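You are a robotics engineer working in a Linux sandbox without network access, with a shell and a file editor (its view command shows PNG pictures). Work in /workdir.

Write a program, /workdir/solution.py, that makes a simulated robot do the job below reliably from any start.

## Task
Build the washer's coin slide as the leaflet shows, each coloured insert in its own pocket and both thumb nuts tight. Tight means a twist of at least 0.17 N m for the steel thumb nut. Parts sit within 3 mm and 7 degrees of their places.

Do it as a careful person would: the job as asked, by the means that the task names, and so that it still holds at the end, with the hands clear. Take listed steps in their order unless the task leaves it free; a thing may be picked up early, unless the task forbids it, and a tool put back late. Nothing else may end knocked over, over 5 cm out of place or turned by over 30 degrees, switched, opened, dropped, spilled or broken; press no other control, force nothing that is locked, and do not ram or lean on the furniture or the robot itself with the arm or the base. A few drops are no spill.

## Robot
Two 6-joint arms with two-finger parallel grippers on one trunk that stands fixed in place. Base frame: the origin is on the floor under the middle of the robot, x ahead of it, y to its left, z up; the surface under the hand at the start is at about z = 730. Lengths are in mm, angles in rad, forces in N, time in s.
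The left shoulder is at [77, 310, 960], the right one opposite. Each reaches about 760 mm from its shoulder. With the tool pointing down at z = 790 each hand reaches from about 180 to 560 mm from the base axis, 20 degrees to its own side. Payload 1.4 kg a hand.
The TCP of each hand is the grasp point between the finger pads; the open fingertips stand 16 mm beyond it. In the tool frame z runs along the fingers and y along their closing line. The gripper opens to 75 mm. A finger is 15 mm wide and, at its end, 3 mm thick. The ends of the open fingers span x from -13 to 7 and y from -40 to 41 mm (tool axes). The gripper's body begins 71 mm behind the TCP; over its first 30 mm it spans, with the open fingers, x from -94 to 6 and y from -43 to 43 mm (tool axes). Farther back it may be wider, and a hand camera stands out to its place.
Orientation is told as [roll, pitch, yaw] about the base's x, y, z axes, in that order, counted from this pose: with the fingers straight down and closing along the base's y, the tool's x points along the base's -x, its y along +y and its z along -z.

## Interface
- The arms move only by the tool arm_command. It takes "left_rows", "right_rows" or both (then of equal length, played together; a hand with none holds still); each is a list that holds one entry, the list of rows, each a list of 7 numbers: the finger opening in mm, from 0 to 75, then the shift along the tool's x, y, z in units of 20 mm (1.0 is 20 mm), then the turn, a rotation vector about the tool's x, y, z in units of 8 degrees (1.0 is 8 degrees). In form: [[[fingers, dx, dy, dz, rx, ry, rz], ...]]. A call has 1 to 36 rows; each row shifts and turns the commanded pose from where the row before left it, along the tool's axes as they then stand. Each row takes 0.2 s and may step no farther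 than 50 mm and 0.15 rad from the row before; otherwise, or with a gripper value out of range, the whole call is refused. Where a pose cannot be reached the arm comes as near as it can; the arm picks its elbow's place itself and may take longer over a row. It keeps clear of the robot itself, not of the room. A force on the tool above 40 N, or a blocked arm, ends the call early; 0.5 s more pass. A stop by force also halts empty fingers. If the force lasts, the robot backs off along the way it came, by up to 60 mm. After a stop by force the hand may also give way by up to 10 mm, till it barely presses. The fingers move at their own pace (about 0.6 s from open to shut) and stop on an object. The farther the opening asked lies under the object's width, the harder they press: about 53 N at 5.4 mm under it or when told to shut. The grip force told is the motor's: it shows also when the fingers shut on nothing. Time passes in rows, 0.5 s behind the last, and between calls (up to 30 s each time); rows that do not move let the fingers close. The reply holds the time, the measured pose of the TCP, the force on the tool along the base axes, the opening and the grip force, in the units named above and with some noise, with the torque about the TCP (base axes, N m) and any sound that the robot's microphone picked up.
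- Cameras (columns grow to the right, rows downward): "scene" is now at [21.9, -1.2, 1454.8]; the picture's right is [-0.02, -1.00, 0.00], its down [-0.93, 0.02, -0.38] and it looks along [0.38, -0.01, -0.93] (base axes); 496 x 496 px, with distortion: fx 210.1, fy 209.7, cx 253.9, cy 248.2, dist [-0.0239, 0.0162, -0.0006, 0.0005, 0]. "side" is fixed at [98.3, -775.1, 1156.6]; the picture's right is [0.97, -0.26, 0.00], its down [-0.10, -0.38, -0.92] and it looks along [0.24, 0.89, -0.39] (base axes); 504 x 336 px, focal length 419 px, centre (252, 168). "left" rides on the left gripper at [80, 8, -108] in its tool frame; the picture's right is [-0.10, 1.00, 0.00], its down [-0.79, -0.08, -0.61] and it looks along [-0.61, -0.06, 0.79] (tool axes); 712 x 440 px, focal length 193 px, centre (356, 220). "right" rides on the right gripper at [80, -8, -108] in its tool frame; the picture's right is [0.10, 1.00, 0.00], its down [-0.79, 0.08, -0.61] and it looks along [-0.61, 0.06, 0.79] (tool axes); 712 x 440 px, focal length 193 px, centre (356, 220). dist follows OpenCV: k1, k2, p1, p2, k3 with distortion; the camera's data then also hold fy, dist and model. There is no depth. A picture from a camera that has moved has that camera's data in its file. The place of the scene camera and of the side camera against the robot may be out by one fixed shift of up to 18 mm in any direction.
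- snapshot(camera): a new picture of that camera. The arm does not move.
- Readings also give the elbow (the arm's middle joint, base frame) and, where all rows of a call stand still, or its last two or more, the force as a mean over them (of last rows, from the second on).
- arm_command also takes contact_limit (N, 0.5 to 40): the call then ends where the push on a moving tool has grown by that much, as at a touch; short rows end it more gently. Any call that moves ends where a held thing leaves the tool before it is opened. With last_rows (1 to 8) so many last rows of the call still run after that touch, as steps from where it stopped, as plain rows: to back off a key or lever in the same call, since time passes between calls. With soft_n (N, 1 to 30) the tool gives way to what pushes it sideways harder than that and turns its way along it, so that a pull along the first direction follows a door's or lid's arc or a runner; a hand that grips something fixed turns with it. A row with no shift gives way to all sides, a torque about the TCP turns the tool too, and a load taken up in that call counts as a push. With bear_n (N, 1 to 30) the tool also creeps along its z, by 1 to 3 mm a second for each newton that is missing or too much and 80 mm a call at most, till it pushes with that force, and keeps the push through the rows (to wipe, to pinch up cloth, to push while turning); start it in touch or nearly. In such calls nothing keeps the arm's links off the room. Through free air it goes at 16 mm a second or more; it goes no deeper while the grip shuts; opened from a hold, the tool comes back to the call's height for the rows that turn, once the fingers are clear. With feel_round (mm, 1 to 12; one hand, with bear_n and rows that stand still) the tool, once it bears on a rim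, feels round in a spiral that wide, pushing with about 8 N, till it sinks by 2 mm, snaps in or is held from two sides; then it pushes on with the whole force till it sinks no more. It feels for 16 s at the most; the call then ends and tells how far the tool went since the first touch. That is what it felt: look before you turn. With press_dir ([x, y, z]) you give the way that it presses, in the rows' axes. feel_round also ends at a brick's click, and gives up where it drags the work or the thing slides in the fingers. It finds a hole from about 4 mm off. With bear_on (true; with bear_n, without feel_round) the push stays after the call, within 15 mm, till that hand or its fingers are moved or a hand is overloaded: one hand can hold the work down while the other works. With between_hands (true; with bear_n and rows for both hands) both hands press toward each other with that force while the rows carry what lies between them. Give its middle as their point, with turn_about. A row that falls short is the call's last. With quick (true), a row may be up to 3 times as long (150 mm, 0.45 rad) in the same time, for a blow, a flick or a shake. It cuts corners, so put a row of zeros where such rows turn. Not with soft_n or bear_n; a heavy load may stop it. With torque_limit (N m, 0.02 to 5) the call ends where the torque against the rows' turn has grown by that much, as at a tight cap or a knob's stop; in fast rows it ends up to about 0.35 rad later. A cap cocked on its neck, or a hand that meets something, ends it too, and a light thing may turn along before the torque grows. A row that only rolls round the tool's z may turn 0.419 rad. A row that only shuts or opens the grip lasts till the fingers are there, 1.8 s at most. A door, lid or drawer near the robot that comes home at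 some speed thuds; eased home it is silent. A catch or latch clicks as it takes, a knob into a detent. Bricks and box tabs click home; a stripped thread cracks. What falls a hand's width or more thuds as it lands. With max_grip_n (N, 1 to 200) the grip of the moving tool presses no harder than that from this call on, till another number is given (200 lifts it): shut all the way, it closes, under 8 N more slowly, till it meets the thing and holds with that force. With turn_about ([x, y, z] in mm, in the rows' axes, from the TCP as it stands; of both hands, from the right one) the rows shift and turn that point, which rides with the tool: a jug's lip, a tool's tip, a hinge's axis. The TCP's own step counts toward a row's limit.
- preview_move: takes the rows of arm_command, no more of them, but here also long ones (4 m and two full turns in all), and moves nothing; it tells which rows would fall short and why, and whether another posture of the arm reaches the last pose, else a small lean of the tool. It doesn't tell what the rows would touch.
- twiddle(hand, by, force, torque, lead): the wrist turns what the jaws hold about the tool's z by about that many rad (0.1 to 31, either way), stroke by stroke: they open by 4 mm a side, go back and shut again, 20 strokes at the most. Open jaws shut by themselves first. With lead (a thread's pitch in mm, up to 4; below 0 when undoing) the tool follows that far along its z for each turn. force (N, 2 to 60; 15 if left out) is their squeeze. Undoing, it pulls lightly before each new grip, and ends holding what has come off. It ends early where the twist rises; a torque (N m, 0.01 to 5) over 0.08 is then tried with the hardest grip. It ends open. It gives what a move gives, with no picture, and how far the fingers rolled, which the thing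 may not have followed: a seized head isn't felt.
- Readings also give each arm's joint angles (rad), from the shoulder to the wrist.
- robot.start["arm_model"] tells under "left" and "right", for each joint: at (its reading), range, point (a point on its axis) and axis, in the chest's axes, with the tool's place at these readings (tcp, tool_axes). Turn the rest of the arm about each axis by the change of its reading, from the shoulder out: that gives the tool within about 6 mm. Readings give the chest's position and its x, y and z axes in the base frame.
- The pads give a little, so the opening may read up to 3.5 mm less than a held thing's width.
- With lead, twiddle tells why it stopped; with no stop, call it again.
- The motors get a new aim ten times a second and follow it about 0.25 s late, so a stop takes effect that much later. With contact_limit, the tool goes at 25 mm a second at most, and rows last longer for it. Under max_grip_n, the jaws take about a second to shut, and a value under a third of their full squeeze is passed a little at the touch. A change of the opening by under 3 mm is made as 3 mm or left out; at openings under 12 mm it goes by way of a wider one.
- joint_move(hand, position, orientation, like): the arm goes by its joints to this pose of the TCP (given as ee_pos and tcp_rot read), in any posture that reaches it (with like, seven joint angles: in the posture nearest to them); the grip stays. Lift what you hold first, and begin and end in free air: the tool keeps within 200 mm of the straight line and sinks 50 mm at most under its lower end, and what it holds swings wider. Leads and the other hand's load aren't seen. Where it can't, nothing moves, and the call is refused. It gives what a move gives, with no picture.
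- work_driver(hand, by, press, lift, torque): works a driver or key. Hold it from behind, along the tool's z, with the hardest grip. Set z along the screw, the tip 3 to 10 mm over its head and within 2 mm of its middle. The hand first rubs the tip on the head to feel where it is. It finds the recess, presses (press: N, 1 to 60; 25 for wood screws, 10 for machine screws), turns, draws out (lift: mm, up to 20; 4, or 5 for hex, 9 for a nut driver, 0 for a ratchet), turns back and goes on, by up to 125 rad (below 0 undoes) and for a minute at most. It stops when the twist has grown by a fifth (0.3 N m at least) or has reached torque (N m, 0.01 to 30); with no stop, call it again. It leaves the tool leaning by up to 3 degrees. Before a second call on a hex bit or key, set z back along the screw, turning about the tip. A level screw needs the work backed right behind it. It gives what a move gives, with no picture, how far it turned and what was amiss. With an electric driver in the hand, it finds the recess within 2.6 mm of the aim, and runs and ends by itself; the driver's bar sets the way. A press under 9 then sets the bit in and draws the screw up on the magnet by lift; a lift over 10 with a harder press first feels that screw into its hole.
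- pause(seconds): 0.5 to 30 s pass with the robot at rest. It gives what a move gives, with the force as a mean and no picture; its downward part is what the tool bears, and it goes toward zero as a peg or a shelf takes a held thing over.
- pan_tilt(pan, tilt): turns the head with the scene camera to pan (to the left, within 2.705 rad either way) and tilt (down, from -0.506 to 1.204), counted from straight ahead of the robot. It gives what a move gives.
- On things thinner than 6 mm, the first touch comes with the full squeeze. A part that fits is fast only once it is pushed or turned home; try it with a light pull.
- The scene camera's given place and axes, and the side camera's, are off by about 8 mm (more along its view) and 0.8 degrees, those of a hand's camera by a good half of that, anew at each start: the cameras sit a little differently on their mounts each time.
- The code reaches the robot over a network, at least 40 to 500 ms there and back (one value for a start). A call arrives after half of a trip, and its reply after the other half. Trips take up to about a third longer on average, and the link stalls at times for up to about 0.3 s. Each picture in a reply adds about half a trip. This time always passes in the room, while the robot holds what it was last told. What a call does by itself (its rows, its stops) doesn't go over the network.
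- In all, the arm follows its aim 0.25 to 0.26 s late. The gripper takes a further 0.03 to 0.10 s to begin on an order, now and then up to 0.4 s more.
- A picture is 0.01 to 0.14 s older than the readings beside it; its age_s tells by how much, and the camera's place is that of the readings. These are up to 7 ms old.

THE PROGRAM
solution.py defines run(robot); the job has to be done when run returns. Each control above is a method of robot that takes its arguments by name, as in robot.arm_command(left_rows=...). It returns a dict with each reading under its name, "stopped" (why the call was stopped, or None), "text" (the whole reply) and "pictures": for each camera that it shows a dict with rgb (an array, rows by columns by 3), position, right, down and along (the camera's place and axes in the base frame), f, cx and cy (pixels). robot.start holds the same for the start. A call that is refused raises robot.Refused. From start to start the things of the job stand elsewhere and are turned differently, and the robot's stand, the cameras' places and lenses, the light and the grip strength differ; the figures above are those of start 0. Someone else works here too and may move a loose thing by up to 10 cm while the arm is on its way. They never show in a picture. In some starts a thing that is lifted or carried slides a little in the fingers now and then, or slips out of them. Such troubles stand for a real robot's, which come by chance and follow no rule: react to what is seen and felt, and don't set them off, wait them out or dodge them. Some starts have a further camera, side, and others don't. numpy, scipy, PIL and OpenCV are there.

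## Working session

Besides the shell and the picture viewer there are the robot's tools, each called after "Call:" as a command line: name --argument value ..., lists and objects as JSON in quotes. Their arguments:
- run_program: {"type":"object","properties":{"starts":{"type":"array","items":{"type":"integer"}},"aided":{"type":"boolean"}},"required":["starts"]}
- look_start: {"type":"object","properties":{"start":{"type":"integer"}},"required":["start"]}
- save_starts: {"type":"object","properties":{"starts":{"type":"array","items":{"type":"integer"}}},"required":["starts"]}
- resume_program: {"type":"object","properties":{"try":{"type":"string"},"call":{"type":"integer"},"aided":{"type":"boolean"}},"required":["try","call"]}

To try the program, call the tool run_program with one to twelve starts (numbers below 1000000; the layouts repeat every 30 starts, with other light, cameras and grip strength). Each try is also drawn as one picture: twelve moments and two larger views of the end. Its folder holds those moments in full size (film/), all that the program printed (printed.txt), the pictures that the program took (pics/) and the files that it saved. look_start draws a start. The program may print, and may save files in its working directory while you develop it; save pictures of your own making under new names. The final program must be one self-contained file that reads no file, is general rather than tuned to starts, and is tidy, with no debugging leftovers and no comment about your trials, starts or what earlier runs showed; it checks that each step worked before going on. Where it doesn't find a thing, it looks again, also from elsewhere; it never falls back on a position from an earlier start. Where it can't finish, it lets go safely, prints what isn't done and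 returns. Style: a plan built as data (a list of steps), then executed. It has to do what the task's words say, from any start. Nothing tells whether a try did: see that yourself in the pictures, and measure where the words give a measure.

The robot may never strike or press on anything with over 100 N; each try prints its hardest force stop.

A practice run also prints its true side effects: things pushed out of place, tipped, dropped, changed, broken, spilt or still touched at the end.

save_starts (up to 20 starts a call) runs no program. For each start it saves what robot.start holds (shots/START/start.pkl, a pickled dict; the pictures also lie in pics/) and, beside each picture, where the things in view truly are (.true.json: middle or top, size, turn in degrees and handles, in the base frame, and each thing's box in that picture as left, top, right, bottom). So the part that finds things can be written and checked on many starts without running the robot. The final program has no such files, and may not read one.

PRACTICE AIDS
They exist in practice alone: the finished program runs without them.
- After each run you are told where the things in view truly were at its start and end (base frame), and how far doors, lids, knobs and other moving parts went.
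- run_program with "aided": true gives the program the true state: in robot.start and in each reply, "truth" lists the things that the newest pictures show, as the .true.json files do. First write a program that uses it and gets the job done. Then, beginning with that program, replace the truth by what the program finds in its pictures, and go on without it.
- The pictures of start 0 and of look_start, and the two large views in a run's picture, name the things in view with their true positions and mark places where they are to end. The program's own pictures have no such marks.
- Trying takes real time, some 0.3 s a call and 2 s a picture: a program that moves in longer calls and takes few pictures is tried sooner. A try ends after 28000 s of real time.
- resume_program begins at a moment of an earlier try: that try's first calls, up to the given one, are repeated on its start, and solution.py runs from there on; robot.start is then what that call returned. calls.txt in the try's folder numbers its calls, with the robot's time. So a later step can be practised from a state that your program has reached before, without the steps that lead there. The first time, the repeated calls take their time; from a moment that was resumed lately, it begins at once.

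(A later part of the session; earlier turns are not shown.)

```bash
cd /workdir && cat src/c_parts.py src/d_vision.py
```

```text
# ---------------------------------------------------------------- the parts
# A part's frame has its origin under its middle, and z up as it is built in; round parts have z along their axis.

QUARTER = math.pi / 2


class Kind:
    """A sort of part.

    tint: mean and spread of its redness, blueness and brightness against the board's wood.
    rests: the ways in which it lies, each with the range of headings that look different.
    grips: pairs of faces to hold it by: the axis across them, their block, and points for the pads to aim at.
    flips: half turns that change nothing. lookalikes: turns that change little.
    weight: in N, where it counts, with the x of the point of balance."""

    def __init__(self, name, shape, tint, rests, grips, flips=(), lookalikes=(), weight=(0, 0), is_round=False,
                 middle=None):
        self.name, self.shape, self.tint, self.rests = name, shape, np.reshape(tint, (2, 3)), rests
        self.grips, (self.weight, self.balance), self.is_round = grips, weight, is_round
        self.points = shape.skin()
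        self.middle = (self.points.min(0) + self.points.max(0)) / 2 if middle is None else middle
        self.radius = np.linalg.norm(self.points - self.middle, axis=1).max()
        self.lookalikes = [self.about_middle(turn) for turn in lookalikes]
        spins = np.arange(24 if is_round else 1) * 15 * DEG
        self.symmetries = np.array([self.about_middle(turn @ rz(a)) for turn in (np.eye(3), *flips) for a in spins])

    def about_middle(self, turn):
        return pose(self.middle - turn @ self.middle, turn)

    def likeness(self, tints):
        """From 0 to 1: how well tints (..., 3) agree with the kind's."""
        return 1 / (1 + (((tints - self.tint[0]) / self.tint[1]) ** 2).sum(-1) / 6) ** 2


class Part:
    """One part, where it is, and how sure that is (the covariance of a twist about its middle).

    origin: where it was last taken from. in_view: its pose in the camera's axes while it is held.
    built_in: the step that it has served."""

    def __init__(self, kind, T, doubt=None, fit=0.0):
        self.kind, self.T, self.doubt, self.fit, self.edge_fit, self.lead = kind, T, doubt, fit, fit, 1.0
        self.resting, self.certain, self.inspected = True, False, False
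        self.origin, self.in_view, self.built_in = T, None, None

    def body(self):
        return self.kind.shape, self.T

    def middle(self):
        return apply(self.T, self.kind.middle)


def roller_shape():
    return Shape(2.5).post(0, 0, 9, 0, 18).ring(0, 0, 3.7, 18).ring(0, 0, 3.7, 0, -1)


def carrier_shape():
    shape = Shape(3.5).box(-101, 101, -29, 29, 0, 12.8, chamfer=1.5).box(87.8, 101, -23.1, 23.1, 12.8, 33.6)
    shape.rim(-90.8, -77.1, -7, 7, 12.8).rim(-67, -15, -6.64, 6.64, 12.8)
    for x, y in product((7, 53), (-19, 0, 19)):
        shape.rim(x - 13.5, x + 13.5, y - 4.6, y + 4.6, 12.8)
    return shape


def ratchet_shape():
    """Of the teeth's ridges, only the outer two stand out in a picture."""
    shape = Shape(2.5).box(-25.5, 25.5, -6, 6, 0, 18, chamfer=1.5, edges=("low", "side"))
    for side, (x, z) in product((-1, 1), ((25.5, 18), (21, 21))):
        shape.line(np.array([side * x, -6, z]), np.array([side * x, 6, z]), UP, np.array([side, 0, 0]))
    for x in range(-21, 22, 6):
        ends = [np.array([[x - 3, y, 18], [x, y, 21], [x + 3, y, 18]], float) for y in (-6, 6)]
        shape.solid(*ends, ())
        for end, k in product(ends, (0, 2)):
            shape.line(end[k], end[1], unit([0, end[0, 1], 0]), unit([k - 1, 0, 1]))
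    return shape


def insert_shape(slotted):
    shape = Shape(2.0).box(-13, 13, -4, 4, 0, 27, chamfer=1.5)
    return shape.rim(-11.5, 11.5, -1.35, 1.35, 27) if slotted else shape


def cover_shape():
    shape = Shape(4.0).box(-71, 71, -50, 50, 0, 6).box(-39, 12.8, -8, 8, 6, 26).rim(-35.1, 8.9, -3.05, 3.05, 26)
    return shape.ring(26, 40, 3.75, 6).ring(26, -40, 3.75, 6)


def nut_shape():
    shape = Shape(2.5).post(0, 0, 7, 0, 5.6).post(0, 0, 12.3, 5.6, 16.3).ring(0, 0, 2.6, 16.3).ring(0, 0, 2.6, 0, -1)
    for rib in raised(circle(0, 0, 12.3, 10), 0):
        shape.line(rib + 5.6 * UP, rib + 16.3 * UP, unit(rib), unit(rib), 0)
    return shape


def along(axis, *places):
    return [place * np.eye(3)[axis] for place in places]


UPRIGHT, ON_FACE, ON_SIDE, ON_HEAD = np.eye(3), rx(QUARTER), ry(QUARTER), rx(math.pi)
HALF_TURN = [rz(math.pi)]
QUARTER_TURNS = [ry(k * QUARTER) for k in (1, 2, 3)]
INSERT_BLOCK, PLATE_BLOCK = (-13, 13, -4, 4, 1.5, 27), (-21.5, 21.5, -2.5, 2.5, 0, 42)

ROLLER = Kind("guide roller", roller_shape(), [-0.15, 0.25, 0.0, 0.06, 0.08, 0.2], [(UPRIGHT, 0), (ON_SIDE, math.pi)],
              [(1, (-3.5, 3.5, -9, 9, 0, 18), along(2, 9, 12)), (2, (-7, 7, -7, 7, 0, 18), along(2, 9))],
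              flips=[ON_HEAD], is_round=True)
CARRIER = Kind("coin carrier", carrier_shape(), [-0.16, 0.2, -0.3, 0.1, 0.15, 0.5], [(UPRIGHT, 2 * math.pi)],
               [(0, (87.8, 101, -23.1, 23.1, 12.8, 33.6), [(94.4, y, 21) for y in (0, 4, -4)]),
                (1, (-101, 101, -29, 29, 1.5, 12.8), [(x, 0, 6) for x in (10, 14, 6, 18, 2)])],
               lookalikes=HALF_TURN, weight=(1.9, 12))
RATCHET = Kind("ratchet bar", ratchet_shape(), [0.08, -0.45, -0.65, 0.1, 0.18, 0.38],
               [(UPRIGHT, math.pi), (ON_FACE, 2 * math.pi)],
               [(axis, (-25.5, 25.5, -6, 6, 1.5, 18.5), along(2, 11, 15, 7)) for axis in (1, 0)],
               flips=HALF_TURN, lookalikes=[ON_HEAD])
SPRING = Kind("return spring", Shape(2.5).post(0, 0, 7.5, 0, 43), [0.5, 0.14, -0.9, 0.2, 0.15, 0.3], [(ON_SIDE, math.pi)],
              [(1, (-3.5, 3.5, -7.5, 7.5, 0, 43), along(2, 21.5, 26, 32)),
               (2, (-6, 6, -6, 6, 0, 43), [(0, 0, 21.5), (3.5, 0, 21.5)])],
              flips=[ON_HEAD], is_round=True)
INSERTS = YELLOW, BLUE, GREEN, BLACK = [
    Kind(name + " insert", insert_shape(name != "black"), tint, [(UPRIGHT, math.pi), (ON_FACE, QUARTER)],
         [(0, INSERT_BLOCK, along(2, 19, 14, 23)), (1, INSERT_BLOCK, along(2, 19, 14, 23)),
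          (2, (-13, 13, -4, 4, 0, 27), along(2, 13.5))], flips=HALF_TURN, lookalikes=QUARTER_TURNS)
    for name, tint in (("yellow", [0.05, -0.8, -0.4, 0.1, 0.2, 0.35]), ("blue", [-0.33, 0.65, -0.8, 0.15, 0.17, 0.35]),
                       ("green", [-0.6, -0.14, -0.55, 0.15, 0.15, 0.35]),
                       ("black", [-0.06, 0.12, -1.15, 0.11, 0.14, 0.35]))]
COVER = Kind("chute cover", cover_shape(), [-0.44, 0.55, -0.1, 0.1, 0.1, 0.3], [(UPRIGHT, 2 * math.pi)],
             [(0, (-39, 12.8, -8, 8, 6, 26), [(-13.1, 0, 16)]), (1, (-39, 12.8, -8, 8, 6, 26), [(-2, 0, 16)])],
             lookalikes=HALF_TURN, weight=(1.3, -2))
NUT = Kind("thumb nut", nut_shape(), [-0.11, 0.18, -0.42, 0.11, 0.18, 0.45],
           [(UPRIGHT, 0), (ON_HEAD, 0), (ON_SIDE, 2 * math.pi), (ry(46.6 * DEG), 2 * math.pi)],
           [(1, (-4.5, 4.5, -12.3, 12.3, 5.6, 16.3), along(2, 11)), (2, (-5, 5, -5, 5, 0, 16.3), along(2, 8.15))],
           lookalikes=[ON_HEAD], is_round=True, middle=11 * UP)
PLATE = Kind("price plate", Shape(2.5).box(*PLATE_BLOCK), [-0.05, 0.14, -0.15, 0.1, 0.12, 0.3],
             [(rz(-math.pi), math.pi), (ON_FACE, QUARTER)], [(axis, PLATE_BLOCK, along(2, 30, 35)) for axis in (0, 1)],
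             lookalikes=QUARTER_TURNS)


# ---------------------------------------------------------------- pictures

class Picture:
    """A picture with the pose of its camera: as told by the robot, and as worked out in the work frame."""

    numbers = itertools.count()

    def __init__(self, data):
        self.number = next(self.numbers)
        self.rgb = np.ascontiguousarray(data["rgb"])
        self.focal = np.array([data["f"], data.get("fy", data["f"])], float)
        self.centre = np.array([data["cx"], data["cy"]]) - 0.5
        self.distortion = data.get("dist")
        u, _, v = np.linalg.svd(np.column_stack([data["right"], data["down"], data["along"]]))
        self.told = pose(data["position"], u @ v)
        self.pose = self.told
        self.free = np.ones(self.rgb.shape[:2], np.uint8)
        self.thin_edges, self.wood = None, np.zeros(3)

    def pixels(self, local):
        """Where points given in the camera's own axes show."""
        flat = local[..., :2] / np.maximum(local[..., 2:], 1.0)
        if self.distortion is not None:
            r2 = np.minimum((flat * flat).sum(-1, keepdims=True), 3.0)
            flat = flat * (1 + self.distortion[0] * r2 + self.distortion[1] * r2 * r2)
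        return flat * self.focal + self.centre

    def project(self, points):
        return self.pixels((points - self.pose[:3, 3]) @ self.pose[:3, :3])

    def shows(self, pixels):
        return pick(self.free, pixels, cv2.INTER_NEAREST) > 0

    def around(self, point, radius):
        """The cut-out that shows a ball about the point, with its scale there in pixels per mm."""
        cut = copy.copy(self)
        corners = self.project(point + radius * np.array(list(product((-1, 1), repeat=3))))
        size = np.array(self.rgb.shape[1::-1])
        low = np.clip(corners.min(0) - 6, 0, size - 12).astype(int)
        high = np.clip(corners.max(0) + 6, low + 12, size).astype(int)
        cut.rgb, cut.free = (np.ascontiguousarray(a[low[1]:high[1], low[0]:high[0]]) for a in (self.rgb, self.free))
        cut.centre, cut.thin_edges = self.centre - low, None
        cut.scale = self.focal[0] / max((point - self.pose[:3, 3]) @ self.pose[:3, 2], 60)
        return cut

    def tints(self, pixels):
        """Redness, blueness and brightness at the pixels, against the board's wood."""
        r, g, b = np.moveaxis(np.log(pick(self.rgb, pixels).astype(np.float32) + 10), -1, 0)
        return np.stack([r - g, b - g, g], -1) - self.wood

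    def grain(self, blur):
        """Twice the direction across the picture's edges, as two channels, smeared over blur pixels."""
        if self.thin_edges is None:
            image = cv2.GaussianBlur(np.sqrt(255 * self.rgb.astype(np.float32) + 2000), (0, 0), 0.7)
            gx, gy = (cv2.Sobel(image, -1, dx, 1 - dx, scale=0.125) for dx in (1, 0))
            doubled = np.dstack([(gx * gx - gy * gy).sum(2), 2 * (gx * gy).sum(2)])
            size, angle = cv2.cartToPolar(doubled[..., 0].copy(), doubled[..., 1].copy())
            rows, columns = np.indices(size.shape, np.float32)
            dx, dy = np.cos(angle / 2), np.sin(angle / 2)
            ridge = np.all([size >= cv2.remap(size, columns + s * dx, rows + s * dy, cv2.INTER_LINEAR)
                            for s in (-1, 1)], 0)
            self.thin_edges = (doubled * (ridge * self.free / (size + 25))[..., None]).astype(np.float16)
        return cv2.GaussianBlur(self.thin_edges.astype(np.float32), (0, 0), blur) * (2.5 * blur)

    def mask(self, bodies, margin):
        """Rules out the parts of the picture that bodies, posed in the camera's axes, fill."""
        self.free = np.zeros_like(self.free)
        self.free[margin:-margin, margin:-margin] = 1
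        for shape, T in bodies:
            for _, corners, _, _ in shape.solids:
                fill(self.free, self, apply(T, corners), margin)


def fill(image, picture, corners, margin, nearest=8.0):
    """Blanks what a convex solid covers; its corners are in the camera's axes."""
    ahead, behind = corners[corners[:, 2] >= nearest], corners[corners[:, 2] < nearest]
    if len(ahead):
        cuts = [a + (b - a) * (a[2] - nearest) / (a[2] - b[2]) for a in ahead for b in behind]
        outline = cv2.convexHull(np.round(picture.pixels(np.vstack([ahead] + cuts))).astype(np.int32))
        cv2.fillConvexPoly(image, outline, 0)
        cv2.polylines(image, [outline], True, 0, 2 * margin + 1)


def pick(image, pixels, interpolation=cv2.INTER_LINEAR):
    """The image's values at pixels (..., 2); zero outside it."""
    flat = np.asarray(pixels, np.float32).reshape(-1, 2)
    padded = np.zeros((len(flat) // 256 + 1, 256, 2), np.float32)
    padded.reshape(-1, 2)[:len(flat)] = flat
    values = np.concatenate([cv2.remap(image, padded[i:i + 16384], None, interpolation)
                             for i in range(0, len(padded), 16384)])
    return values.reshape((-1,) + image.shape[2:])[:len(flat)].reshape(np.shape(pixels)[:-1] + image.shape[2:])


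class Outline:
    """The bits of a body's edges that one picture shows."""

    def __init__(self, picture, shape, T, others=(), reach=np.inf):
        eye = picture.pose[:3, 3]
        rows = shape.seen_from(apply(inv(T), eye))
        points = apply(T, rows[:, :3])
        keep = picture.shows(picture.project(points)) & (np.linalg.norm(points - eye, axis=1) < reach)
        for other, place in others:
            back = inv(place)
            keep[keep] = ~other.hides(apply(back, points[keep]), apply(back, eye), 0.7)
        self.picture, self.rows, self.share = picture, rows[keep], keep.mean()

    def template(self, T):
        """The bits of edge as points, with the grain that each should lie on, weighted by its length."""
        points = apply(T, self.rows[:, :3])
        along = (self.picture.project(points + 0.1 * self.rows[:, 3:6] @ T[:3, :3].T) - self.picture.project(points)) * 10
        x, y = unit(along).T
        return points, np.c_[y * y - x * x, -2 * x * y] * np.linalg.norm(along, axis=1, keepdims=True) * self.rows[:, 6:7]

    def measure(self, T, pivot, spread):
        """Looks for the edges near where they should be.

        Gives the pixels that each bit moves per unit of a twist of the body, how far off it is, its weight,
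        and the length of edge that it stands for."""
        picture, camera = self.picture, self.picture.pose
        points = apply(T, self.rows[:, :3])
        local = (points - camera[:3, 3]) @ camera[:3, :3]
        pixels = picture.pixels(local)
        along = (picture.pixels(local + 0.1 * self.rows[:, 3:6] @ T[:3, :3].T @ camera[:3, :3]) - pixels) * 10
        extent = np.minimum(1.0, np.linalg.norm(along, axis=1) * self.rows[:, 6] / 2.5) * self.rows[:, 7]
        along = unit(along)
        normal = np.c_[-along[:, 1], along[:, 0]]
        offset, strength = nearest_edge(picture.rgb, pixels, normal, along, spread)
        depth = np.maximum(local[:, 2:], 1.0)
        slope = np.c_[normal, -(normal * local[:, :2]).sum(1, keepdims=True) / depth] * picture.focal[0] / depth
        slope = slope @ camera[:3, :3].T
        weight = extent * np.minimum(strength / 20, 1) / (1 + (offset / (1.5 * spread)) ** 2) ** 2
        return np.c_[slope, np.cross(points - pivot, slope)], offset, weight, extent


def nearest_edge(rgb, pixels, normal, along, spread):
    """Offset along the normal, and strength, of the likeliest step in colour near each pixel."""
    reach = math.ceil(max(2.5, 2.5 * spread))
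    offsets = np.arange(-reach - 1, reach + 1.1, 0.5)
    line = pixels[:, None] + offsets[:, None] * normal[:, None]
    profile = sum(pick(rgb, line + s * along[:, None], cv2.INTER_CUBIC).astype(np.float32) for s in (-0.9, 0, 0.9))
    step = np.linalg.norm(profile[:, 2:] - profile[:, :-2], axis=2) / 3
    middle, offsets = step[:, 1:-1], offsets[2:-2]
    peak = (middle > step[:, 2:]) & (middle >= step[:, :-2]) & (middle > 5)
    score = peak * np.sqrt(middle) * np.exp(-0.5 * (offsets / (1.3 * spread)) ** 2)
    rows, best = np.arange(len(pixels)), score.argmax(1)
    a, b, c = step[rows, best], step[rows, best + 1], step[rows, best + 2]
    found = score[rows, best] > 0
    return found * (offsets[best] + 0.25 * (a - c) / np.minimum(a - 2 * b + c, -1e-6)), found * b


EDGE_NOISE = 0.9


def edge_equations(sightings, pivot, spread):
    """Normal equations of a twist that all the (outline, pose) pairs share, and the share of edge that fits."""
    J, offset, weight, extent = (np.concatenate(x) for x in
                                 zip(*(outline.measure(T, pivot, spread) for outline, T in sightings)))
    weighted = J.T * weight / max(EDGE_NOISE, spread) ** 2 / (1 + weight.sum() / len(sightings) / 150)
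    return weighted @ J, weighted @ offset, (weight.sum() + 5) / (extent.sum() + 14)


def spreads(widest):
    """Search widths in pixels, narrowing from the widest."""
    return [s for s in (8, 6, 4.5, 3.3, 2.4, 1.7, 1.2) if s <= widest] + [0.9, 0.6, 0.6]


def align_camera(picture, bodies, others, expected, doubt):
    """Moves the picture's camera so that the bodies' edges fit; doubt is the covariance of its expected pose."""
    pivot, prior = picture.pose[:3, 3].copy(), np.linalg.inv(doubt)
    for k, spread in enumerate(spreads(np.clip(2 * pixel_doubt(picture, doubt), 1.7, 3.3))):
        if k == 0 or (k % 3 == 0 and spread > 1):
            sightings = [(Outline(picture, shape, T, others + [b for b in bodies if b[1] is not T], 480), T)
                         for shape, T in bodies]
        H, b, fit = edge_equations(sightings, pivot, spread)
        step = np.linalg.solve(H + prior, -b - prior @ twist_between(picture.pose, expected, pivot))
        picture.pose = nudged(picture.pose, step, pivot)
    return H, -b - H @ step, fit


def smoothed(image, blur):
    return cv2.GaussianBlur(image, (0, 0), blur).reshape(image.shape)


def repainted(picture, shape, T):
    """The picture as it would be with the faces of a convex shape in even colours, and the share of background."""
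    image, faces = picture.rgb.astype(np.float32), np.zeros(4 * np.array(picture.free.shape), np.uint8)
    for k, (plane, outline) in enumerate(shape.faces(), 1):
        if plane @ inv(T) @ picture.pose[:, 3] > 0:
            cv2.fillConvexPoly(faces, np.int32(64 * picture.project(apply(T, outline)) + 24), k, shift=4)
    shares = [smoothed(cv2.resize(np.float32(faces == k), None, None, 0.25, 0.25, cv2.INTER_AREA), 0.5)[..., None]
              for k in np.unique(faces)]
    return sum(s * smoothed(image * s ** 4, 2.5) / (smoothed(s ** 4, 2.5) + 1e-9) for s in shares), shares[0]


def shading_misfit(picture, shape, T, band):
    """How much a band of the picture differs from the repainted one, beyond a slight shift, turn, growth or blur."""
    painted, background = repainted(picture, shape, T)
    rest, painted = smoothed(picture.rgb - painted, 0.7)[band].ravel(), smoothed(painted, 0.7)
    (gy, gx), (out_y, out_x) = (np.gradient(a, axis=(0, 1)) for a in (painted, smoothed(background, 1.5)))
    y, x = np.indices(band.shape)[..., None]
    excuses = gx, gy, x * gx + y * gy, x * gy - y * gx, out_x * gx + out_y * gy, painted - smoothed(painted, 1)
    excuses = np.stack([a[band].ravel() for a in excuses], 1)
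    rest = rest - excuses @ np.linalg.lstsq(excuses, rest, rcond=None)[0]
    return math.log(1 + np.log1p((rest.reshape(-1, 3) ** 2).sum(1) / 15 ** 2).sum())


RANDOM = np.random.default_rng(0)


def climb(score, spread, rounds=14, count=300):
    """Random search for the vector that scores best, from zero, first within about the given spread."""
    mean, root = np.zeros(len(spread)), np.diag(spread)
    for _ in range(rounds):
        tried = mean + RANDOM.standard_normal((count, len(spread))) @ root.T
        scores = score(tried)
        elite = tried[np.argsort(-scores)[:count // 8]]
        root = np.linalg.cholesky(0.75 * np.cov(elite.T) + 0.25 * root @ root.T)
        mean = elite.mean(0)
    return mean, scores.max()


def twisted(points, twists, pivot):
    """The points under each of the twists."""
    turns = Rotation.from_rotvec(twists[:, 3:]).as_matrix().astype(np.float32)
    return (points - pivot).astype(np.float32) @ turns.swapaxes(1, 2) + (pivot + twists[:, None, :3]).astype(np.float32)


# ---------------------------------------------------------------- finding the board

def inside(points, bounds, margin=0.0):
    x, y = points[..., 0], points[..., 1]
    return (x > bounds[0] + margin) & (x < bounds[1] - margin) & (y > bounds[2] + margin) & (y < bounds[3] - margin)


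def board_pattern():
    """Points on the table, the board and the housing, with how warm and how green each should look."""
    coarse = np.array(list(product(np.arange(-251, 160, 17.0), np.arange(-436, 390, 17.0), [0.0])))
    fine = np.array(list(product(np.arange(-75, 76, 10.0), np.arange(-152, 125, 10.0), [7.9])))
    points = np.vstack([coarse[~inside(coarse, PLINTH, -15)], fine])
    board, plinth, steel = inside(points, BOARD), inside(points, PLINTH), inside(points, HOUSING)
    points[:, 2] = np.select([steel, plinth, board], [FLOOR_Z, 7.9, 0], TABLE_Z)
    return points, np.c_[board & ~plinth, plinth & ~steel].astype(np.float32)


def match_board(picture, twists):
    """How well the colours of the board's pattern, under each twist of the work frame, agree with the picture."""
    if not hasattr(picture, "hues"):
        r, g, b = np.log(cv2.GaussianBlur(picture.rgb.astype(np.float32), (0, 0), 1.5) + 12).transpose(2, 0, 1)
        picture.hues = np.dstack([r - b, np.maximum(g - r - np.median(g - r), 0), picture.free.astype(np.float32)])
    points, expected = board_pattern()
    seen = pick(picture.hues, picture.project(twisted(points, twists, np.zeros(3))))
    weight = seen[..., 2:] / (seen[..., 2:].sum(1, keepdims=True) + 1e-6)
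    a, b = (x - (weight * x).sum(1, keepdims=True) for x in (seen[..., :2], expected))
    agreement = (weight * a * b).sum(1) / np.sqrt((weight * a * a).sum(1) * (weight * b * b).sum(1) + 1e-9)
    return agreement @ [0.7, 0.3] * np.minimum(seen[..., 2].mean(1) * 5, 1)


def locate_board(picture):
    """Pose of the work frame in the base frame, from the head's picture, and how well it agrees."""
    picture.pose = pose([-480, 0, -BOARD_HEIGHT]) @ picture.told
    grid = np.array(list(product(range(-200, 201, 25), range(-350, 351, 25), [0], [0], [0], (-0.2, 0, 0.2))), float)
    best = grid[np.concatenate([match_board(picture, part) for part in np.array_split(grid, 6)]).argmax()]
    step, agreement = climb(lambda v: match_board(picture, best + v @ LEVEL), [15, 15, 0.08], 8, 120)
    return pose([480, 0, BOARD_HEIGHT]) @ nudged(np.eye(4), best + step @ LEVEL, np.zeros(3)), agreement


def pixel_doubt(picture, doubt):
    return picture.focal[0] * math.sqrt(np.trace(doubt[:3, :3]) / 220 ** 2 + np.trace(doubt[3:, 3:])) / 1.6


def rough_camera_pose(picture, doubt):
    """Brings a hand camera's pose near enough for the edges to be fitted."""
    start, root, found = picture.pose, np.linalg.cholesky(doubt), np.zeros(6)
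    lever = np.eye(6)
    lever[:3, 3:] = np.cross(np.eye(3), -start[:3, 3]).T
    to_twist, width = -(lever @ root).T, pixel_doubt(picture, doubt)
    for blur in (b for b in (9.0, 4.5, 2.2) if b < width):
        points, expected = Outline(picture, FIXTURE, np.eye(4), reach=480).template(np.eye(4))
        keep = slice(None, None, len(points) // 400 + 1)
        points, expected, grain, now = points[keep], expected[keep], picture.grain(blur), found
        expected = (expected / (np.linalg.norm(expected, axis=1).sum() + 1e-9)).astype(np.float32).ravel()

        def score(v):
            seen = np.clip(pick(grain, picture.project(twisted(points, v @ to_twist, np.zeros(3)))), -1, 1)
            hues = match_board(picture, v @ to_twist) if blur > 8 else 0
            return seen.reshape(len(v), -1) @ expected + hues - 0.004 * ((now + v) ** 2).sum(1)

        step = climb(score, np.full(6, min(1.0, 3 * blur / width)), 12, 240)[0]
        found = found + step
        picture.pose = inv(nudged(np.eye(4), step @ to_twist, np.zeros(3))) @ picture.pose


def locate_fingers(pictures, mount, opening):
    """Where the camera truly sits on the gripper, from the still outline of the fingers in several pictures."""
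    blend = copy.copy(pictures[0])
    grey = np.mean([p.rgb.mean(2) for p in pictures], 0)
    blend.rgb = np.repeat(np.sqrt(255 * grey).astype(np.uint8)[..., None], 3, 2)
    blend.pose, blend.free = mount, np.ones_like(blend.free)
    outline = Outline(blend, gripper_shape(opening), np.eye(4))
    outline.rows = gripper_shape(opening).edges
    points, pivot = outline.rows[:, :3], mount[:3, 3]
    along = unit(blend.project(points + outline.rows[:, 3:6]) - blend.project(points))
    outward = np.c_[along[:, 1], -along[:, 0]] * -np.sign(points[:, 1:2])
    tips = np.where(points[:, 2] > 11, 3.0, 1.0)
    spread, found = np.r_[5.5, 4.5, 6.5, [0.008] * 3], np.zeros(6)
    for blur, share in ((3.0, 1.0), (1.0, 0.3)):
        image = cv2.GaussianBlur(np.log(grey + 5).astype(np.float32), (0, 0), blur)

        def score(v):
            pixels = blend.project(twisted(points, -found - v, pivot))
            contrast = pick(image, pixels + blur * outward) - pick(image, pixels - blur * outward)
            return contrast @ tips / tips.sum() - 0.002 * (((found + v) / spread) ** 2).sum(1)

        found = found + climb(score, share * spread)[0]
    blend.pose, prior = nudged(mount, found, pivot), np.diag(spread ** -2)
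    for width in spreads(1.2):
        H, b, fit = edge_equations([(outline, np.eye(4))], pivot, width)
        step = np.linalg.solve(H + prior, -b - prior @ twist_between(blend.pose, mount, pivot))
        blend.pose = nudged(blend.pose, step, pivot)
    return twist_between(blend.pose, mount, pivot), H, fit
```

```bash
cd /workdir && cat src/e_arm.py src/f_views.py
```

```text
# ---------------------------------------------------------------- what the readings mean

LINK_WEIGHTS = np.array([11.8, 9.8, 4.4, 3.9, 7.4])
NO_LOAD = 0.0, np.zeros(3)


def weight_torques(hand, q, load):
    """The torques (N m) on the joints from the arm's own weight, and from a load (N, point on the tool)."""
    T, points, axes = chain(hand, q)
    centres = np.vstack([(points[1:4] + points[2:5]) / 2, apply(T, [[-44, 0, -146], [-40, 0, -90], load[1]])])
    levers = np.triu((np.cross(centres - points[:, None], -UP) * axes[:, None]).sum(2), -1) / 1000
    return levers[:, :5] @ LINK_WEIGHTS, levers[:, 5] * load[0]


class Calibration:
    """Where an arm's tool and camera truly are in the work frame, learnt from the camera's pictures.

    Its errors are: a twist of the arm's foot, a twist of the camera's mount, and for each joint
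    an offset and a sag under torque. A stance is the joint angles and the torques on them."""

    SPREAD = np.r_[[20] * 3, [0.03] * 3, 5, 4, 6, [0.008] * 3, [0.05] * 6, [0.001, 0.002, 0.003, 0.01, 0.01, 0.01]]
    SLOP = np.diag(np.r_[[0.35] * 3, [0.0012] * 3] ** 2)
    HEADING_SLOP = 0.0015
    FINGER_SLOP = np.diag(np.r_[[1.0] * 3, [0.003] * 3] ** 2)

    def __init__(self, hand, board, fingers=(np.zeros(6), np.zeros((6, 6)))):
        self.hand, self.board = hand, board
        self.sightings = {}
        self.fingers = fingers[0], np.linalg.solve(np.eye(6) + fingers[1] @ self.FINGER_SLOP, fingers[1])
        self.adopt(0 * self.SPREAD)
        self.solve()

    def adopt(self, errors):
        self.errors, self.offsets = errors, errors[12:18]
        self.foot = apply(inv(self.board), [60.0, 300.0 * SIDE[self.hand], 960.0])
        self.base, self.local = nudged(inv(self.board), errors[:6], self.foot), HOME
        self.mount = nudged(CAMERA_MOUNT[self.hand], errors[6:12], CAMERA_MOUNT[self.hand][:3, 3])

    def stance(self, q, load):
        return q, sum(weight_torques(self.hand, q, load))

    def tool(self, stance):
        return self.local @ self.base @ forward(self.hand, stance[0] + self.offsets + self.errors[18:] * stance[1])

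    def camera(self, stance):
        """The camera's pose, and how it twists with each of the errors."""
        q, torques = stance
        T, points, axes = chain(self.hand, q + self.offsets + self.errors[18:] * torques)
        T, points, axes = self.base @ T, apply(self.base, points), axes @ self.base[:3, :3].T
        camera = T @ self.mount
        foot = np.eye(6)
        foot[:3, 3:] = np.cross(np.eye(3), camera[:3, 3] - self.foot - self.errors[:3]).T
        joints = np.vstack([np.cross(axes, camera[:3, 3] - points).T, axes.T])
        return camera, np.hstack([foot, np.kron(np.eye(2), T[:3, :3]), joints, joints * torques])

    def expect(self, stance):
        """The camera's pose and its covariance."""
        camera, J = self.camera(stance)
        return camera, J @ self.covariance @ J.T + 2 * self.slop(J)

    def slop(self, J):
        return self.SLOP + np.outer(J[:, 12], J[:, 12]) * self.HEADING_SLOP ** 2

    def trust(self, picture):
        """For as long as the arm stays near, its tool is taken to be where this picture shows it."""
        self.local = picture.pose @ inv(self.camera(picture.stance)[0])

    def learn(self, picture, H, b):
        """Takes in where a picture shows the camera to be: H and b are the normal equations at that pose."""
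        soften = np.linalg.inv(np.eye(6) + H @ self.slop(self.camera(picture.stance)[1]))
        self.sightings[picture.number] = picture.stance, picture.pose, soften @ H, soften @ b
        self.solve()

    def solve(self):
        for _ in range(3):
            H = np.diag(self.SPREAD ** -2)
            b = -H @ self.errors
            H[6:12, 6:12] += self.fingers[1]
            b[6:12] += self.fingers[1] @ (self.fingers[0] - self.errors[6:12])
            for stance, seen, own_H, own_b in self.sightings.values():
                camera, J = self.camera(stance)
                miss = twist_between(camera, seen, seen[:3, 3])
                trust = 1 / (1 + miss @ own_H @ miss / 30) if len(self.sightings) > 4 and _ else 1
                H += trust * J.T @ own_H @ J
                b += trust * J.T @ (own_b - own_H @ miss)
            self.covariance = np.linalg.inv(H)
            self.adopt(self.errors + self.covariance @ b)

    def reach(self, poses):
        """Rough joint readings for tool poses, and the room that they leave to the joints' limits."""
        return inverse(self.hand, inv(self.local @ self.base) @ poses, self.offsets)

    def aim(self, T, load):
        q, torques = self.stance(self.reach(T)[0], load)
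        return q - self.errors[18:] * torques


# ---------------------------------------------------------------- moving an arm
# Friction stops each joint short of its command, by a lag that grows with the torque that the joint bears.

IDLE_LAGS = np.array([[-11, -8, -8, -12, -13, -13], [10, 4, 4, 13, 13, 12]]) / 1000
LOAD_LAGS = np.array([[0, -2.6, -2.2, -5.5, -18, 0], [0, 1.9, 1.6, 4.5, 16, 0]]) / 1000
PLAY = np.array([3.4, 1.5, 0.8, 1.0, 2.0, 1.3]) / 1000
STEP_NOISE = np.array([1.7, 3.0, 7.0, 3.5, 2.0, 2.0]) / 1000
STIFFNESS = np.array([80.0, 80.0, 80.0, 5.0, 5.0, 5.0])
LATE_ROWS = np.array([0.0, 0.0, 0.0, 1.1, 1.1, 1.1])
READING_WEIGHTS = np.r_[[0.15] * 3, [0.0007] * 3] ** -2
BODY_MARGIN = 11.0
JOINT_SETS = np.array(list(product((0, 1), repeat=6)))[1:]
TRACE = []


class Arm:
    """Moves one arm in the work frame."""

    def __init__(self, robot, hand):
        self.robot, self.hand = robot, hand
        self.model = Calibration(hand, pose([480, 0, BOARD_HEIGHT]))
        self.opening, self.load, self.held = FULL_OPENING, NO_LOAD, None
        self.wood, self.failures, self.told_mounts = np.zeros(3), [], []
        self.extra_lags, self.usual_fit = np.zeros((2, 6)), 0.6
        self.command, self.diverted, self.q = None, False, np.full(6, 9.0)
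        self.read(robot.start)

    def read(self, reply):
        self.reply, self.width = reply, reply[self.hand + "_gripper_width"]
        q = np.array(reply[self.hand + "_joint angles"])[[0, 1, 3, 4, 5, 6]]
        turn = Rotation.from_euler("xyz", reply[self.hand + "_tcp_rot"]).as_matrix() @ TOOL_DOWN
        self.refine(q, pose(reply[self.hand + "_ee_pos"], turn))

    def refine(self, q, told):
        """Works out the joint angles from their readings, a reading of the tool's pose and the motors' play."""
        J = jacobian(self.hand, q)
        miss, weighted = twist_between(told, forward(self.hand, q), told[:3, 3]), J.T * READING_WEIGHTS
        self.reading = q + np.linalg.solve(weighted @ J + READING_WEIGHTS[-1] * np.eye(6), weighted @ miss)
        lean = np.zeros(6)
        if self.command is not None:
            back, forth = self.lags(q)
            lean = np.clip((2 * (self.command - self.reading) - back - forth) / (forth - back), -1.2, 1.2)
            lean[0] = math.tanh(3 * lean[0])
        heading, self.q = self.q[0], self.reading - PLAY * lean
        if abs(self.reading[0] - heading) < PLAY[0] + 0.0004:
            self.q[0] = heading

    def lags(self, q):
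        """The lag of each joint, going backward and forward."""
        own, borne = weight_torques(self.hand, q, self.load)
        return IDLE_LAGS + LOAD_LAGS * np.abs(own + borne) - borne / STIFFNESS + self.extra_lags

    def stance(self):
        return self.model.stance(self.q, self.load)

    def tool(self):
        return self.model.tool(self.stance())

    def recommand(self):
        """Gives the arm a fresh command where it stands, so that the command is known again."""
        self.extra_lags -= self.extra_lags.mean(0)
        self.command = self.allowed(self.q + self.lags(self.q).mean(0))
        T = forward(self.hand, self.command)
        angles = Rotation.from_matrix(T[:3, :3] @ TOOL_DOWN).as_euler("xyz")
        try:
            self.read(self.robot.joint_move(hand=self.hand, position=T[:3, 3].tolist(), orientation=angles.tolist(),
                                            like=np.insert(self.command, 2, 0).tolist()))
        except self.robot.Refused:
            self.command = self.reading

    def allowed(self, q):
        """A command near q that the robot will follow: within the joints' limits and clear of its own body."""
        T, opening = forward(self.hand, q), max(self.opening, self.width)
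        if meets_body(self.hand, T[None], opening, BODY_MARGIN)[0]:
            ways_out = np.array([pose(size * way) @ T for size in range(2, 42, 2) for way in (np.eye(3)[0], UP)])
            q = inverse(self.hand, ways_out[meets_body(self.hand, ways_out, opening, BODY_MARGIN).argmin()])[0]
        return np.clip(q, JOINT_LOW + 0.005, JOINT_HIGH - 0.005)

    def span(self, a, b):
        """The length of a step between joint angles, in rows of the greatest size."""
        speed = jacobian(self.hand, (a + b) / 2) @ (b - a)
        return max(np.linalg.norm(speed[:3]) / 48, np.linalg.norm(speed[3:]) / 0.143, np.abs(b - a).max() / 0.25)

    def send(self, commands, grip=None, **options):
        """Plays a list of joint commands, after a change of grip if one is given; tells whether all of them ran."""
        rows, last = [], self.command
        if grip is not None:
            rows, self.opening = [[grip] + [0] * 6], grip
        for q in map(self.allowed, commands):
            poses = forward(self.hand, np.linspace(last, q, int(self.span(last, q)) + 2))
            for step in (inv(a) @ b for a, b in zip(poses, poses[1:])):
                rows.append(np.r_[self.opening, step[:3, 3] / 20, rotvec(step[:3, :3]) / (8 * DEG)].round(6).tolist())
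            last = q
        self.command, self.diverted = last, not np.allclose(last, commands[-1])
        for first in range(0, len(rows), 36):
            reply = self.robot.arm_command(**{self.hand + "_rows": [rows[first:first + 36]]}, **options)
            if reply["stopped"] or any("out of reach" in key for key in reply):
                self.command = None
                break
        width = self.width
        self.read(reply)
        if self.held and self.width < width - 2:
            raise Mishap("the %s slipped" % self.held.kind.name)
        return self.command is not None

    def follow(self, way, pace, rest=2, **options):
        """Leads the joints along a way, by about pace mm a row; joints that stay are left slack."""
        if self.command is None:
            self.recommand()
        way = np.vstack([self.q, way])
        lengths = np.cumsum([0] + [48 * self.span(a, b) + 1e-6 for a, b in zip(way, way[1:])])
        count = int(lengths[-1] / pace) + 2
        count += 2 * (pace > 12)
        speeds = np.minimum(np.minimum(np.arange(count) + 1, (np.arange(count)[::-1] + 1) ** 2 * min(1, 9 / pace)), 2.4)
        path = np.array([np.interp(np.cumsum(speeds) / speeds.sum() * lengths[-1], lengths, x) for x in way.T]).T
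        commands, sense, reached = [], np.zeros(6), self.q
        for q, step in zip(path, np.diff(np.vstack([self.q, path]), axis=0)):
            moving = np.abs(q - reached) > 0.0006
            sense, reached = np.where(moving, np.sign(q - reached), sense), np.where(moving, q, reached)
            back, forth = self.lags(q)
            held = q + (back + forth) / 2 + sense * (forth - back) / 2
            commands.append(held + LATE_ROWS * step)
        return self.send(commands + [held] * rest, **options)

    def learn_lags(self, start, end):
        """Takes in how far the joints stopped from the end of a gentle move in free air."""
        asked = np.sign(end - start) * (np.abs(end - start) > 0.001) * (not self.diverted)
        surprise = np.clip(end - self.q, -0.012, 0.012) * (asked != 0)
        surprise = np.where(np.abs(self.q - start) > 0.0012, surprise, surprise + 0.002 * asked)
        self.extra_lags += surprise * (0.35 + 0.15 * asked * [[-1], [1]])

    def line(self, goal, pace=8.0, free=True):
        """Moves the tool straight to a pose."""
        start, q = self.tool(), self.q
        twist = twist_between(goal, start, start[:3, 3])
        way = [self.model.aim(nudged(start, s * twist, start[:3, 3]), self.load) for s in np.arange(1, 7) / 6]
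        done = self.follow(way, pace)
        if done and free:
            self.learn_lags(q, way[-1])
        return done

    def miss(self, goal, point):
        """The twist from the tool to the goal, about a point given in the tool's axes."""
        T = self.tool()
        return twist_between(goal, T, apply(T, point))

    def nudge(self, goal, point, tolerances, free=True, pace=3.5):
        """A short, fine move of a point on the tool, made with those joints that add the least noise."""
        T, start = self.tool(), self.q
        J = np.kron(np.eye(2), self.model.base[:3, :3]) @ jacobian(self.hand, self.q + self.model.offsets)
        J[:3] += np.cross(J[3:].T, T[:3, :3] @ point).T
        J, miss = J / tolerances[:, None], self.miss(goal, point) / tolerances
        A = J * JOINT_SETS[:, None]
        steps = np.linalg.solve(A.swapaxes(1, 2) @ A + 30 * np.eye(6), (miss @ A)[..., None])[..., 0]
        costs = ((steps @ J.T - miss) ** 2).sum(1) + 0.7 * ((A * STEP_NOISE) ** 2).sum((1, 2))
        end = start + steps[costs.argmin()]
        done = self.follow([end], pace, 3)
        if done and free:
            self.learn_lags(start, end)
        return done

    def settle(self, goal, point, tolerances, tries=6):
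        """Nudges till the point is within the tolerances (x, y, z and three turns) of its place."""
        for left in range(tries, -1, -1):
            TRACE.append(self.miss(goal, point))
            if np.abs(self.miss(goal, point) / tolerances).max() < 1:
                return True
            if not left or not self.nudge(goal, point, tolerances):
                return False

    def travel(self, goal, terrain, clearance=15.0):
        """Goes to a tool pose by the joints, rising over whatever is in the way."""
        self.model.local = HOME
        start, end = self.model.reach(np.array([self.tool(), goal]))[0]
        way = np.linspace(start, end, int(2.5 * self.span(start, end)) + 3)
        poses = self.model.base @ forward(self.hand, way + self.model.offsets)
        needed = poses[:, 2, 3] + terrain.depth(poses, self.points(), 2) + clearance
        level = np.linspace(poses[0, 2, 3], poses[-1, 2, 3], len(poses))
        needed = np.max([np.pad(needed, 2, "edge")[k:k + len(poses)] for k in range(5)] + [level], 0)
        poses[:, 2, 3] = np.minimum(np.maximum.accumulate(needed), np.maximum.accumulate(needed[::-1])[::-1])
        return self.follow([self.model.aim(T, self.load) for T in list(poses) + [goal]], 36.0)

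    def swing(self, goal, centre, angle, pace, **options):
        """Turns the tool about an upright axis, by about the angle, so that it ends at the goal."""
        start = nudged(goal, np.r_[0, 0, 0, -angle * UP], centre)
        offset = twist_between(self.tool(), start, centre)
        way = [nudged(nudged(start, (1 - s) * offset, centre), np.r_[0, 0, 0, s * angle * UP], centre)
               for s in np.linspace(0, 1, int(abs(angle) / 0.1) + 2)[1:]]
        return self.follow([self.model.aim(T, self.load) for T in way], pace, **options)

    def snapshot(self):
        """A picture of the hand's camera, posed as the readings suggest."""
        picture = Picture(self.robot.snapshot(camera=self.hand)["pictures"][self.hand])
        mount, origin = CAMERA_MOUNT[self.hand], np.zeros(3)
        self.told_mounts.append(twist_between(inv(forward(self.hand, self.reading)) @ picture.told, mount, origin))
        self.refine(self.reading, picture.told @ inv(nudged(mount, np.median(self.told_mounts, 0), origin)))
        picture.hand, picture.stance, picture.opening = self.hand, self.stance(), round(self.width)
        picture.wood = self.wood
        return picture

    def grip(self, opening, **options):
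        self.opening = opening
        self.read(self.robot.arm_command(**{self.hand + "_rows": [[[opening] + [0] * 6] * 2]}, **options))

    def carried(self):
        """The pose of the held part in the tool's axes."""
        return self.model.mount @ self.held.in_view

    def points(self):
        """Points over the gripper and what it holds, to be kept clear of things."""
        points = gripper_points(round(self.width if self.held else max(self.opening, self.width)), self.hand)
        if self.held:
            load = apply(self.carried(), self.held.kind.points)
            points = np.vstack([points, np.c_[load, np.zeros(len(load))]])
        return points


# ---------------------------------------------------------------- choosing where to look from

def sight_lines(cameras, points, sample, terrain, near=170):
    """Direction from each camera to each point, and how sharply it shows there (0 where it is hidden)."""
    rays = (points - cameras[:, None, :3, 3]).astype(np.float32)
    local = rays @ cameras[:, :3, :3].astype(np.float32)
    distance = np.linalg.norm(rays, axis=2)
    visible = sample.shows(sample.pixels(local)) & (local[..., 2] > 0.5 * distance)
    directions = rays / distance[..., None]
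    for back in (20, 25, 30, 35, 40, 46, 53, 61, 70):
        passing = points.astype(np.float32) - back * directions
        visible &= terrain.heights[cells(passing)] < passing[..., 2]
    return directions, visible * np.clip(-1.6 * directions[..., 2], 0, 1) / np.maximum(distance / near, 1) ** 3


def choose_views(arm, terrain, points, pictures, count, lowest):
    """Tool poses whose pictures add most to what the given ones show of the points.

    With no list of pictures, each view is to show all the points, well within its frame."""
    foot, poses = arm.model.foot, []
    low, high = points[:, :2].min(0) - [160, 110], points[:, :2].max(0) + [20, 110]
    turns = np.array([tool_turn(yaw, tilt) for yaw, tilt in product((-1.4, -0.7, 0, 0.7, 1.4), (-0.3, 0.05, 0.4, 0.7))])
    for x, y, z in product(np.arange(low[0], high[0], 40), np.arange(low[1], high[1], 40), (lowest, lowest + 45)):
        poses.append(np.tile(pose([x, y, z]), (len(turns), 1, 1)))
        poses[-1][:, :3, :3] = rz(math.atan2(y - foot[1], x - foot[0])) @ turns
    poses = np.concatenate(poses)
    q, room = arm.model.reach(poses)
    good = (room > 0.12) & (q[:, 0] < 1.0) & (q[:, 2] < 2.65)
    good[good] = terrain.depth(poses[good], gripper_points(FULL_OPENING, arm.hand), 2) < -0.4 * lowest
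    poses, q = poses[good], q[good]
    if not len(poses):
        return []
    sample = Picture(arm.robot.start["pictures"][arm.hand])
    sample.mask([(gripper_shape(FULL_OPENING), inv(arm.model.mount))], 40 if pictures is None else 16)
    near = min(170, 1.6 * lowest)
    directions, sharpness = sight_lines(poses @ arm.model.mount, points, sample, terrain, near)
    known = np.tile(0.03 * np.eye(3), (len(points), 1, 1))

    def take_in(d, s):
        known[:] += s[:, None, None] * (np.eye(3) - d[:, :, None] * d[:, None, :])

    for picture in pictures or []:
        take_in(*(x[0] for x in sight_lines(picture.pose[None], points, picture, terrain, near)))
    chosen = []
    for _ in range(count):
        doubt = np.linalg.inv(known).astype(np.float32)
        along = (directions.swapaxes(0, 1) @ doubt * directions.swapaxes(0, 1)).sum(2).T
        gain = np.log1p(sharpness * (np.trace(doubt, axis1=1, axis2=2) - along)).sum(1)
        novelty = np.min([np.linalg.norm(q - q[k], axis=1) for k in chosen] + [np.full(len(q), 1.5)], 0)
        chosen.append((gain * (novelty + (0.3 if pictures is None else 3)) * (novelty > 0.2)).argmax())
        if pictures is not None:
            take_in(directions[chosen[-1]], sharpness[chosen[-1]])
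    ordered, last = [], arm.q
    while chosen:
        ordered.append(chosen.pop(np.abs(q[chosen] - last).max(1).argmin()))
        last = q[ordered[-1]]
    return list(poses[ordered])
```

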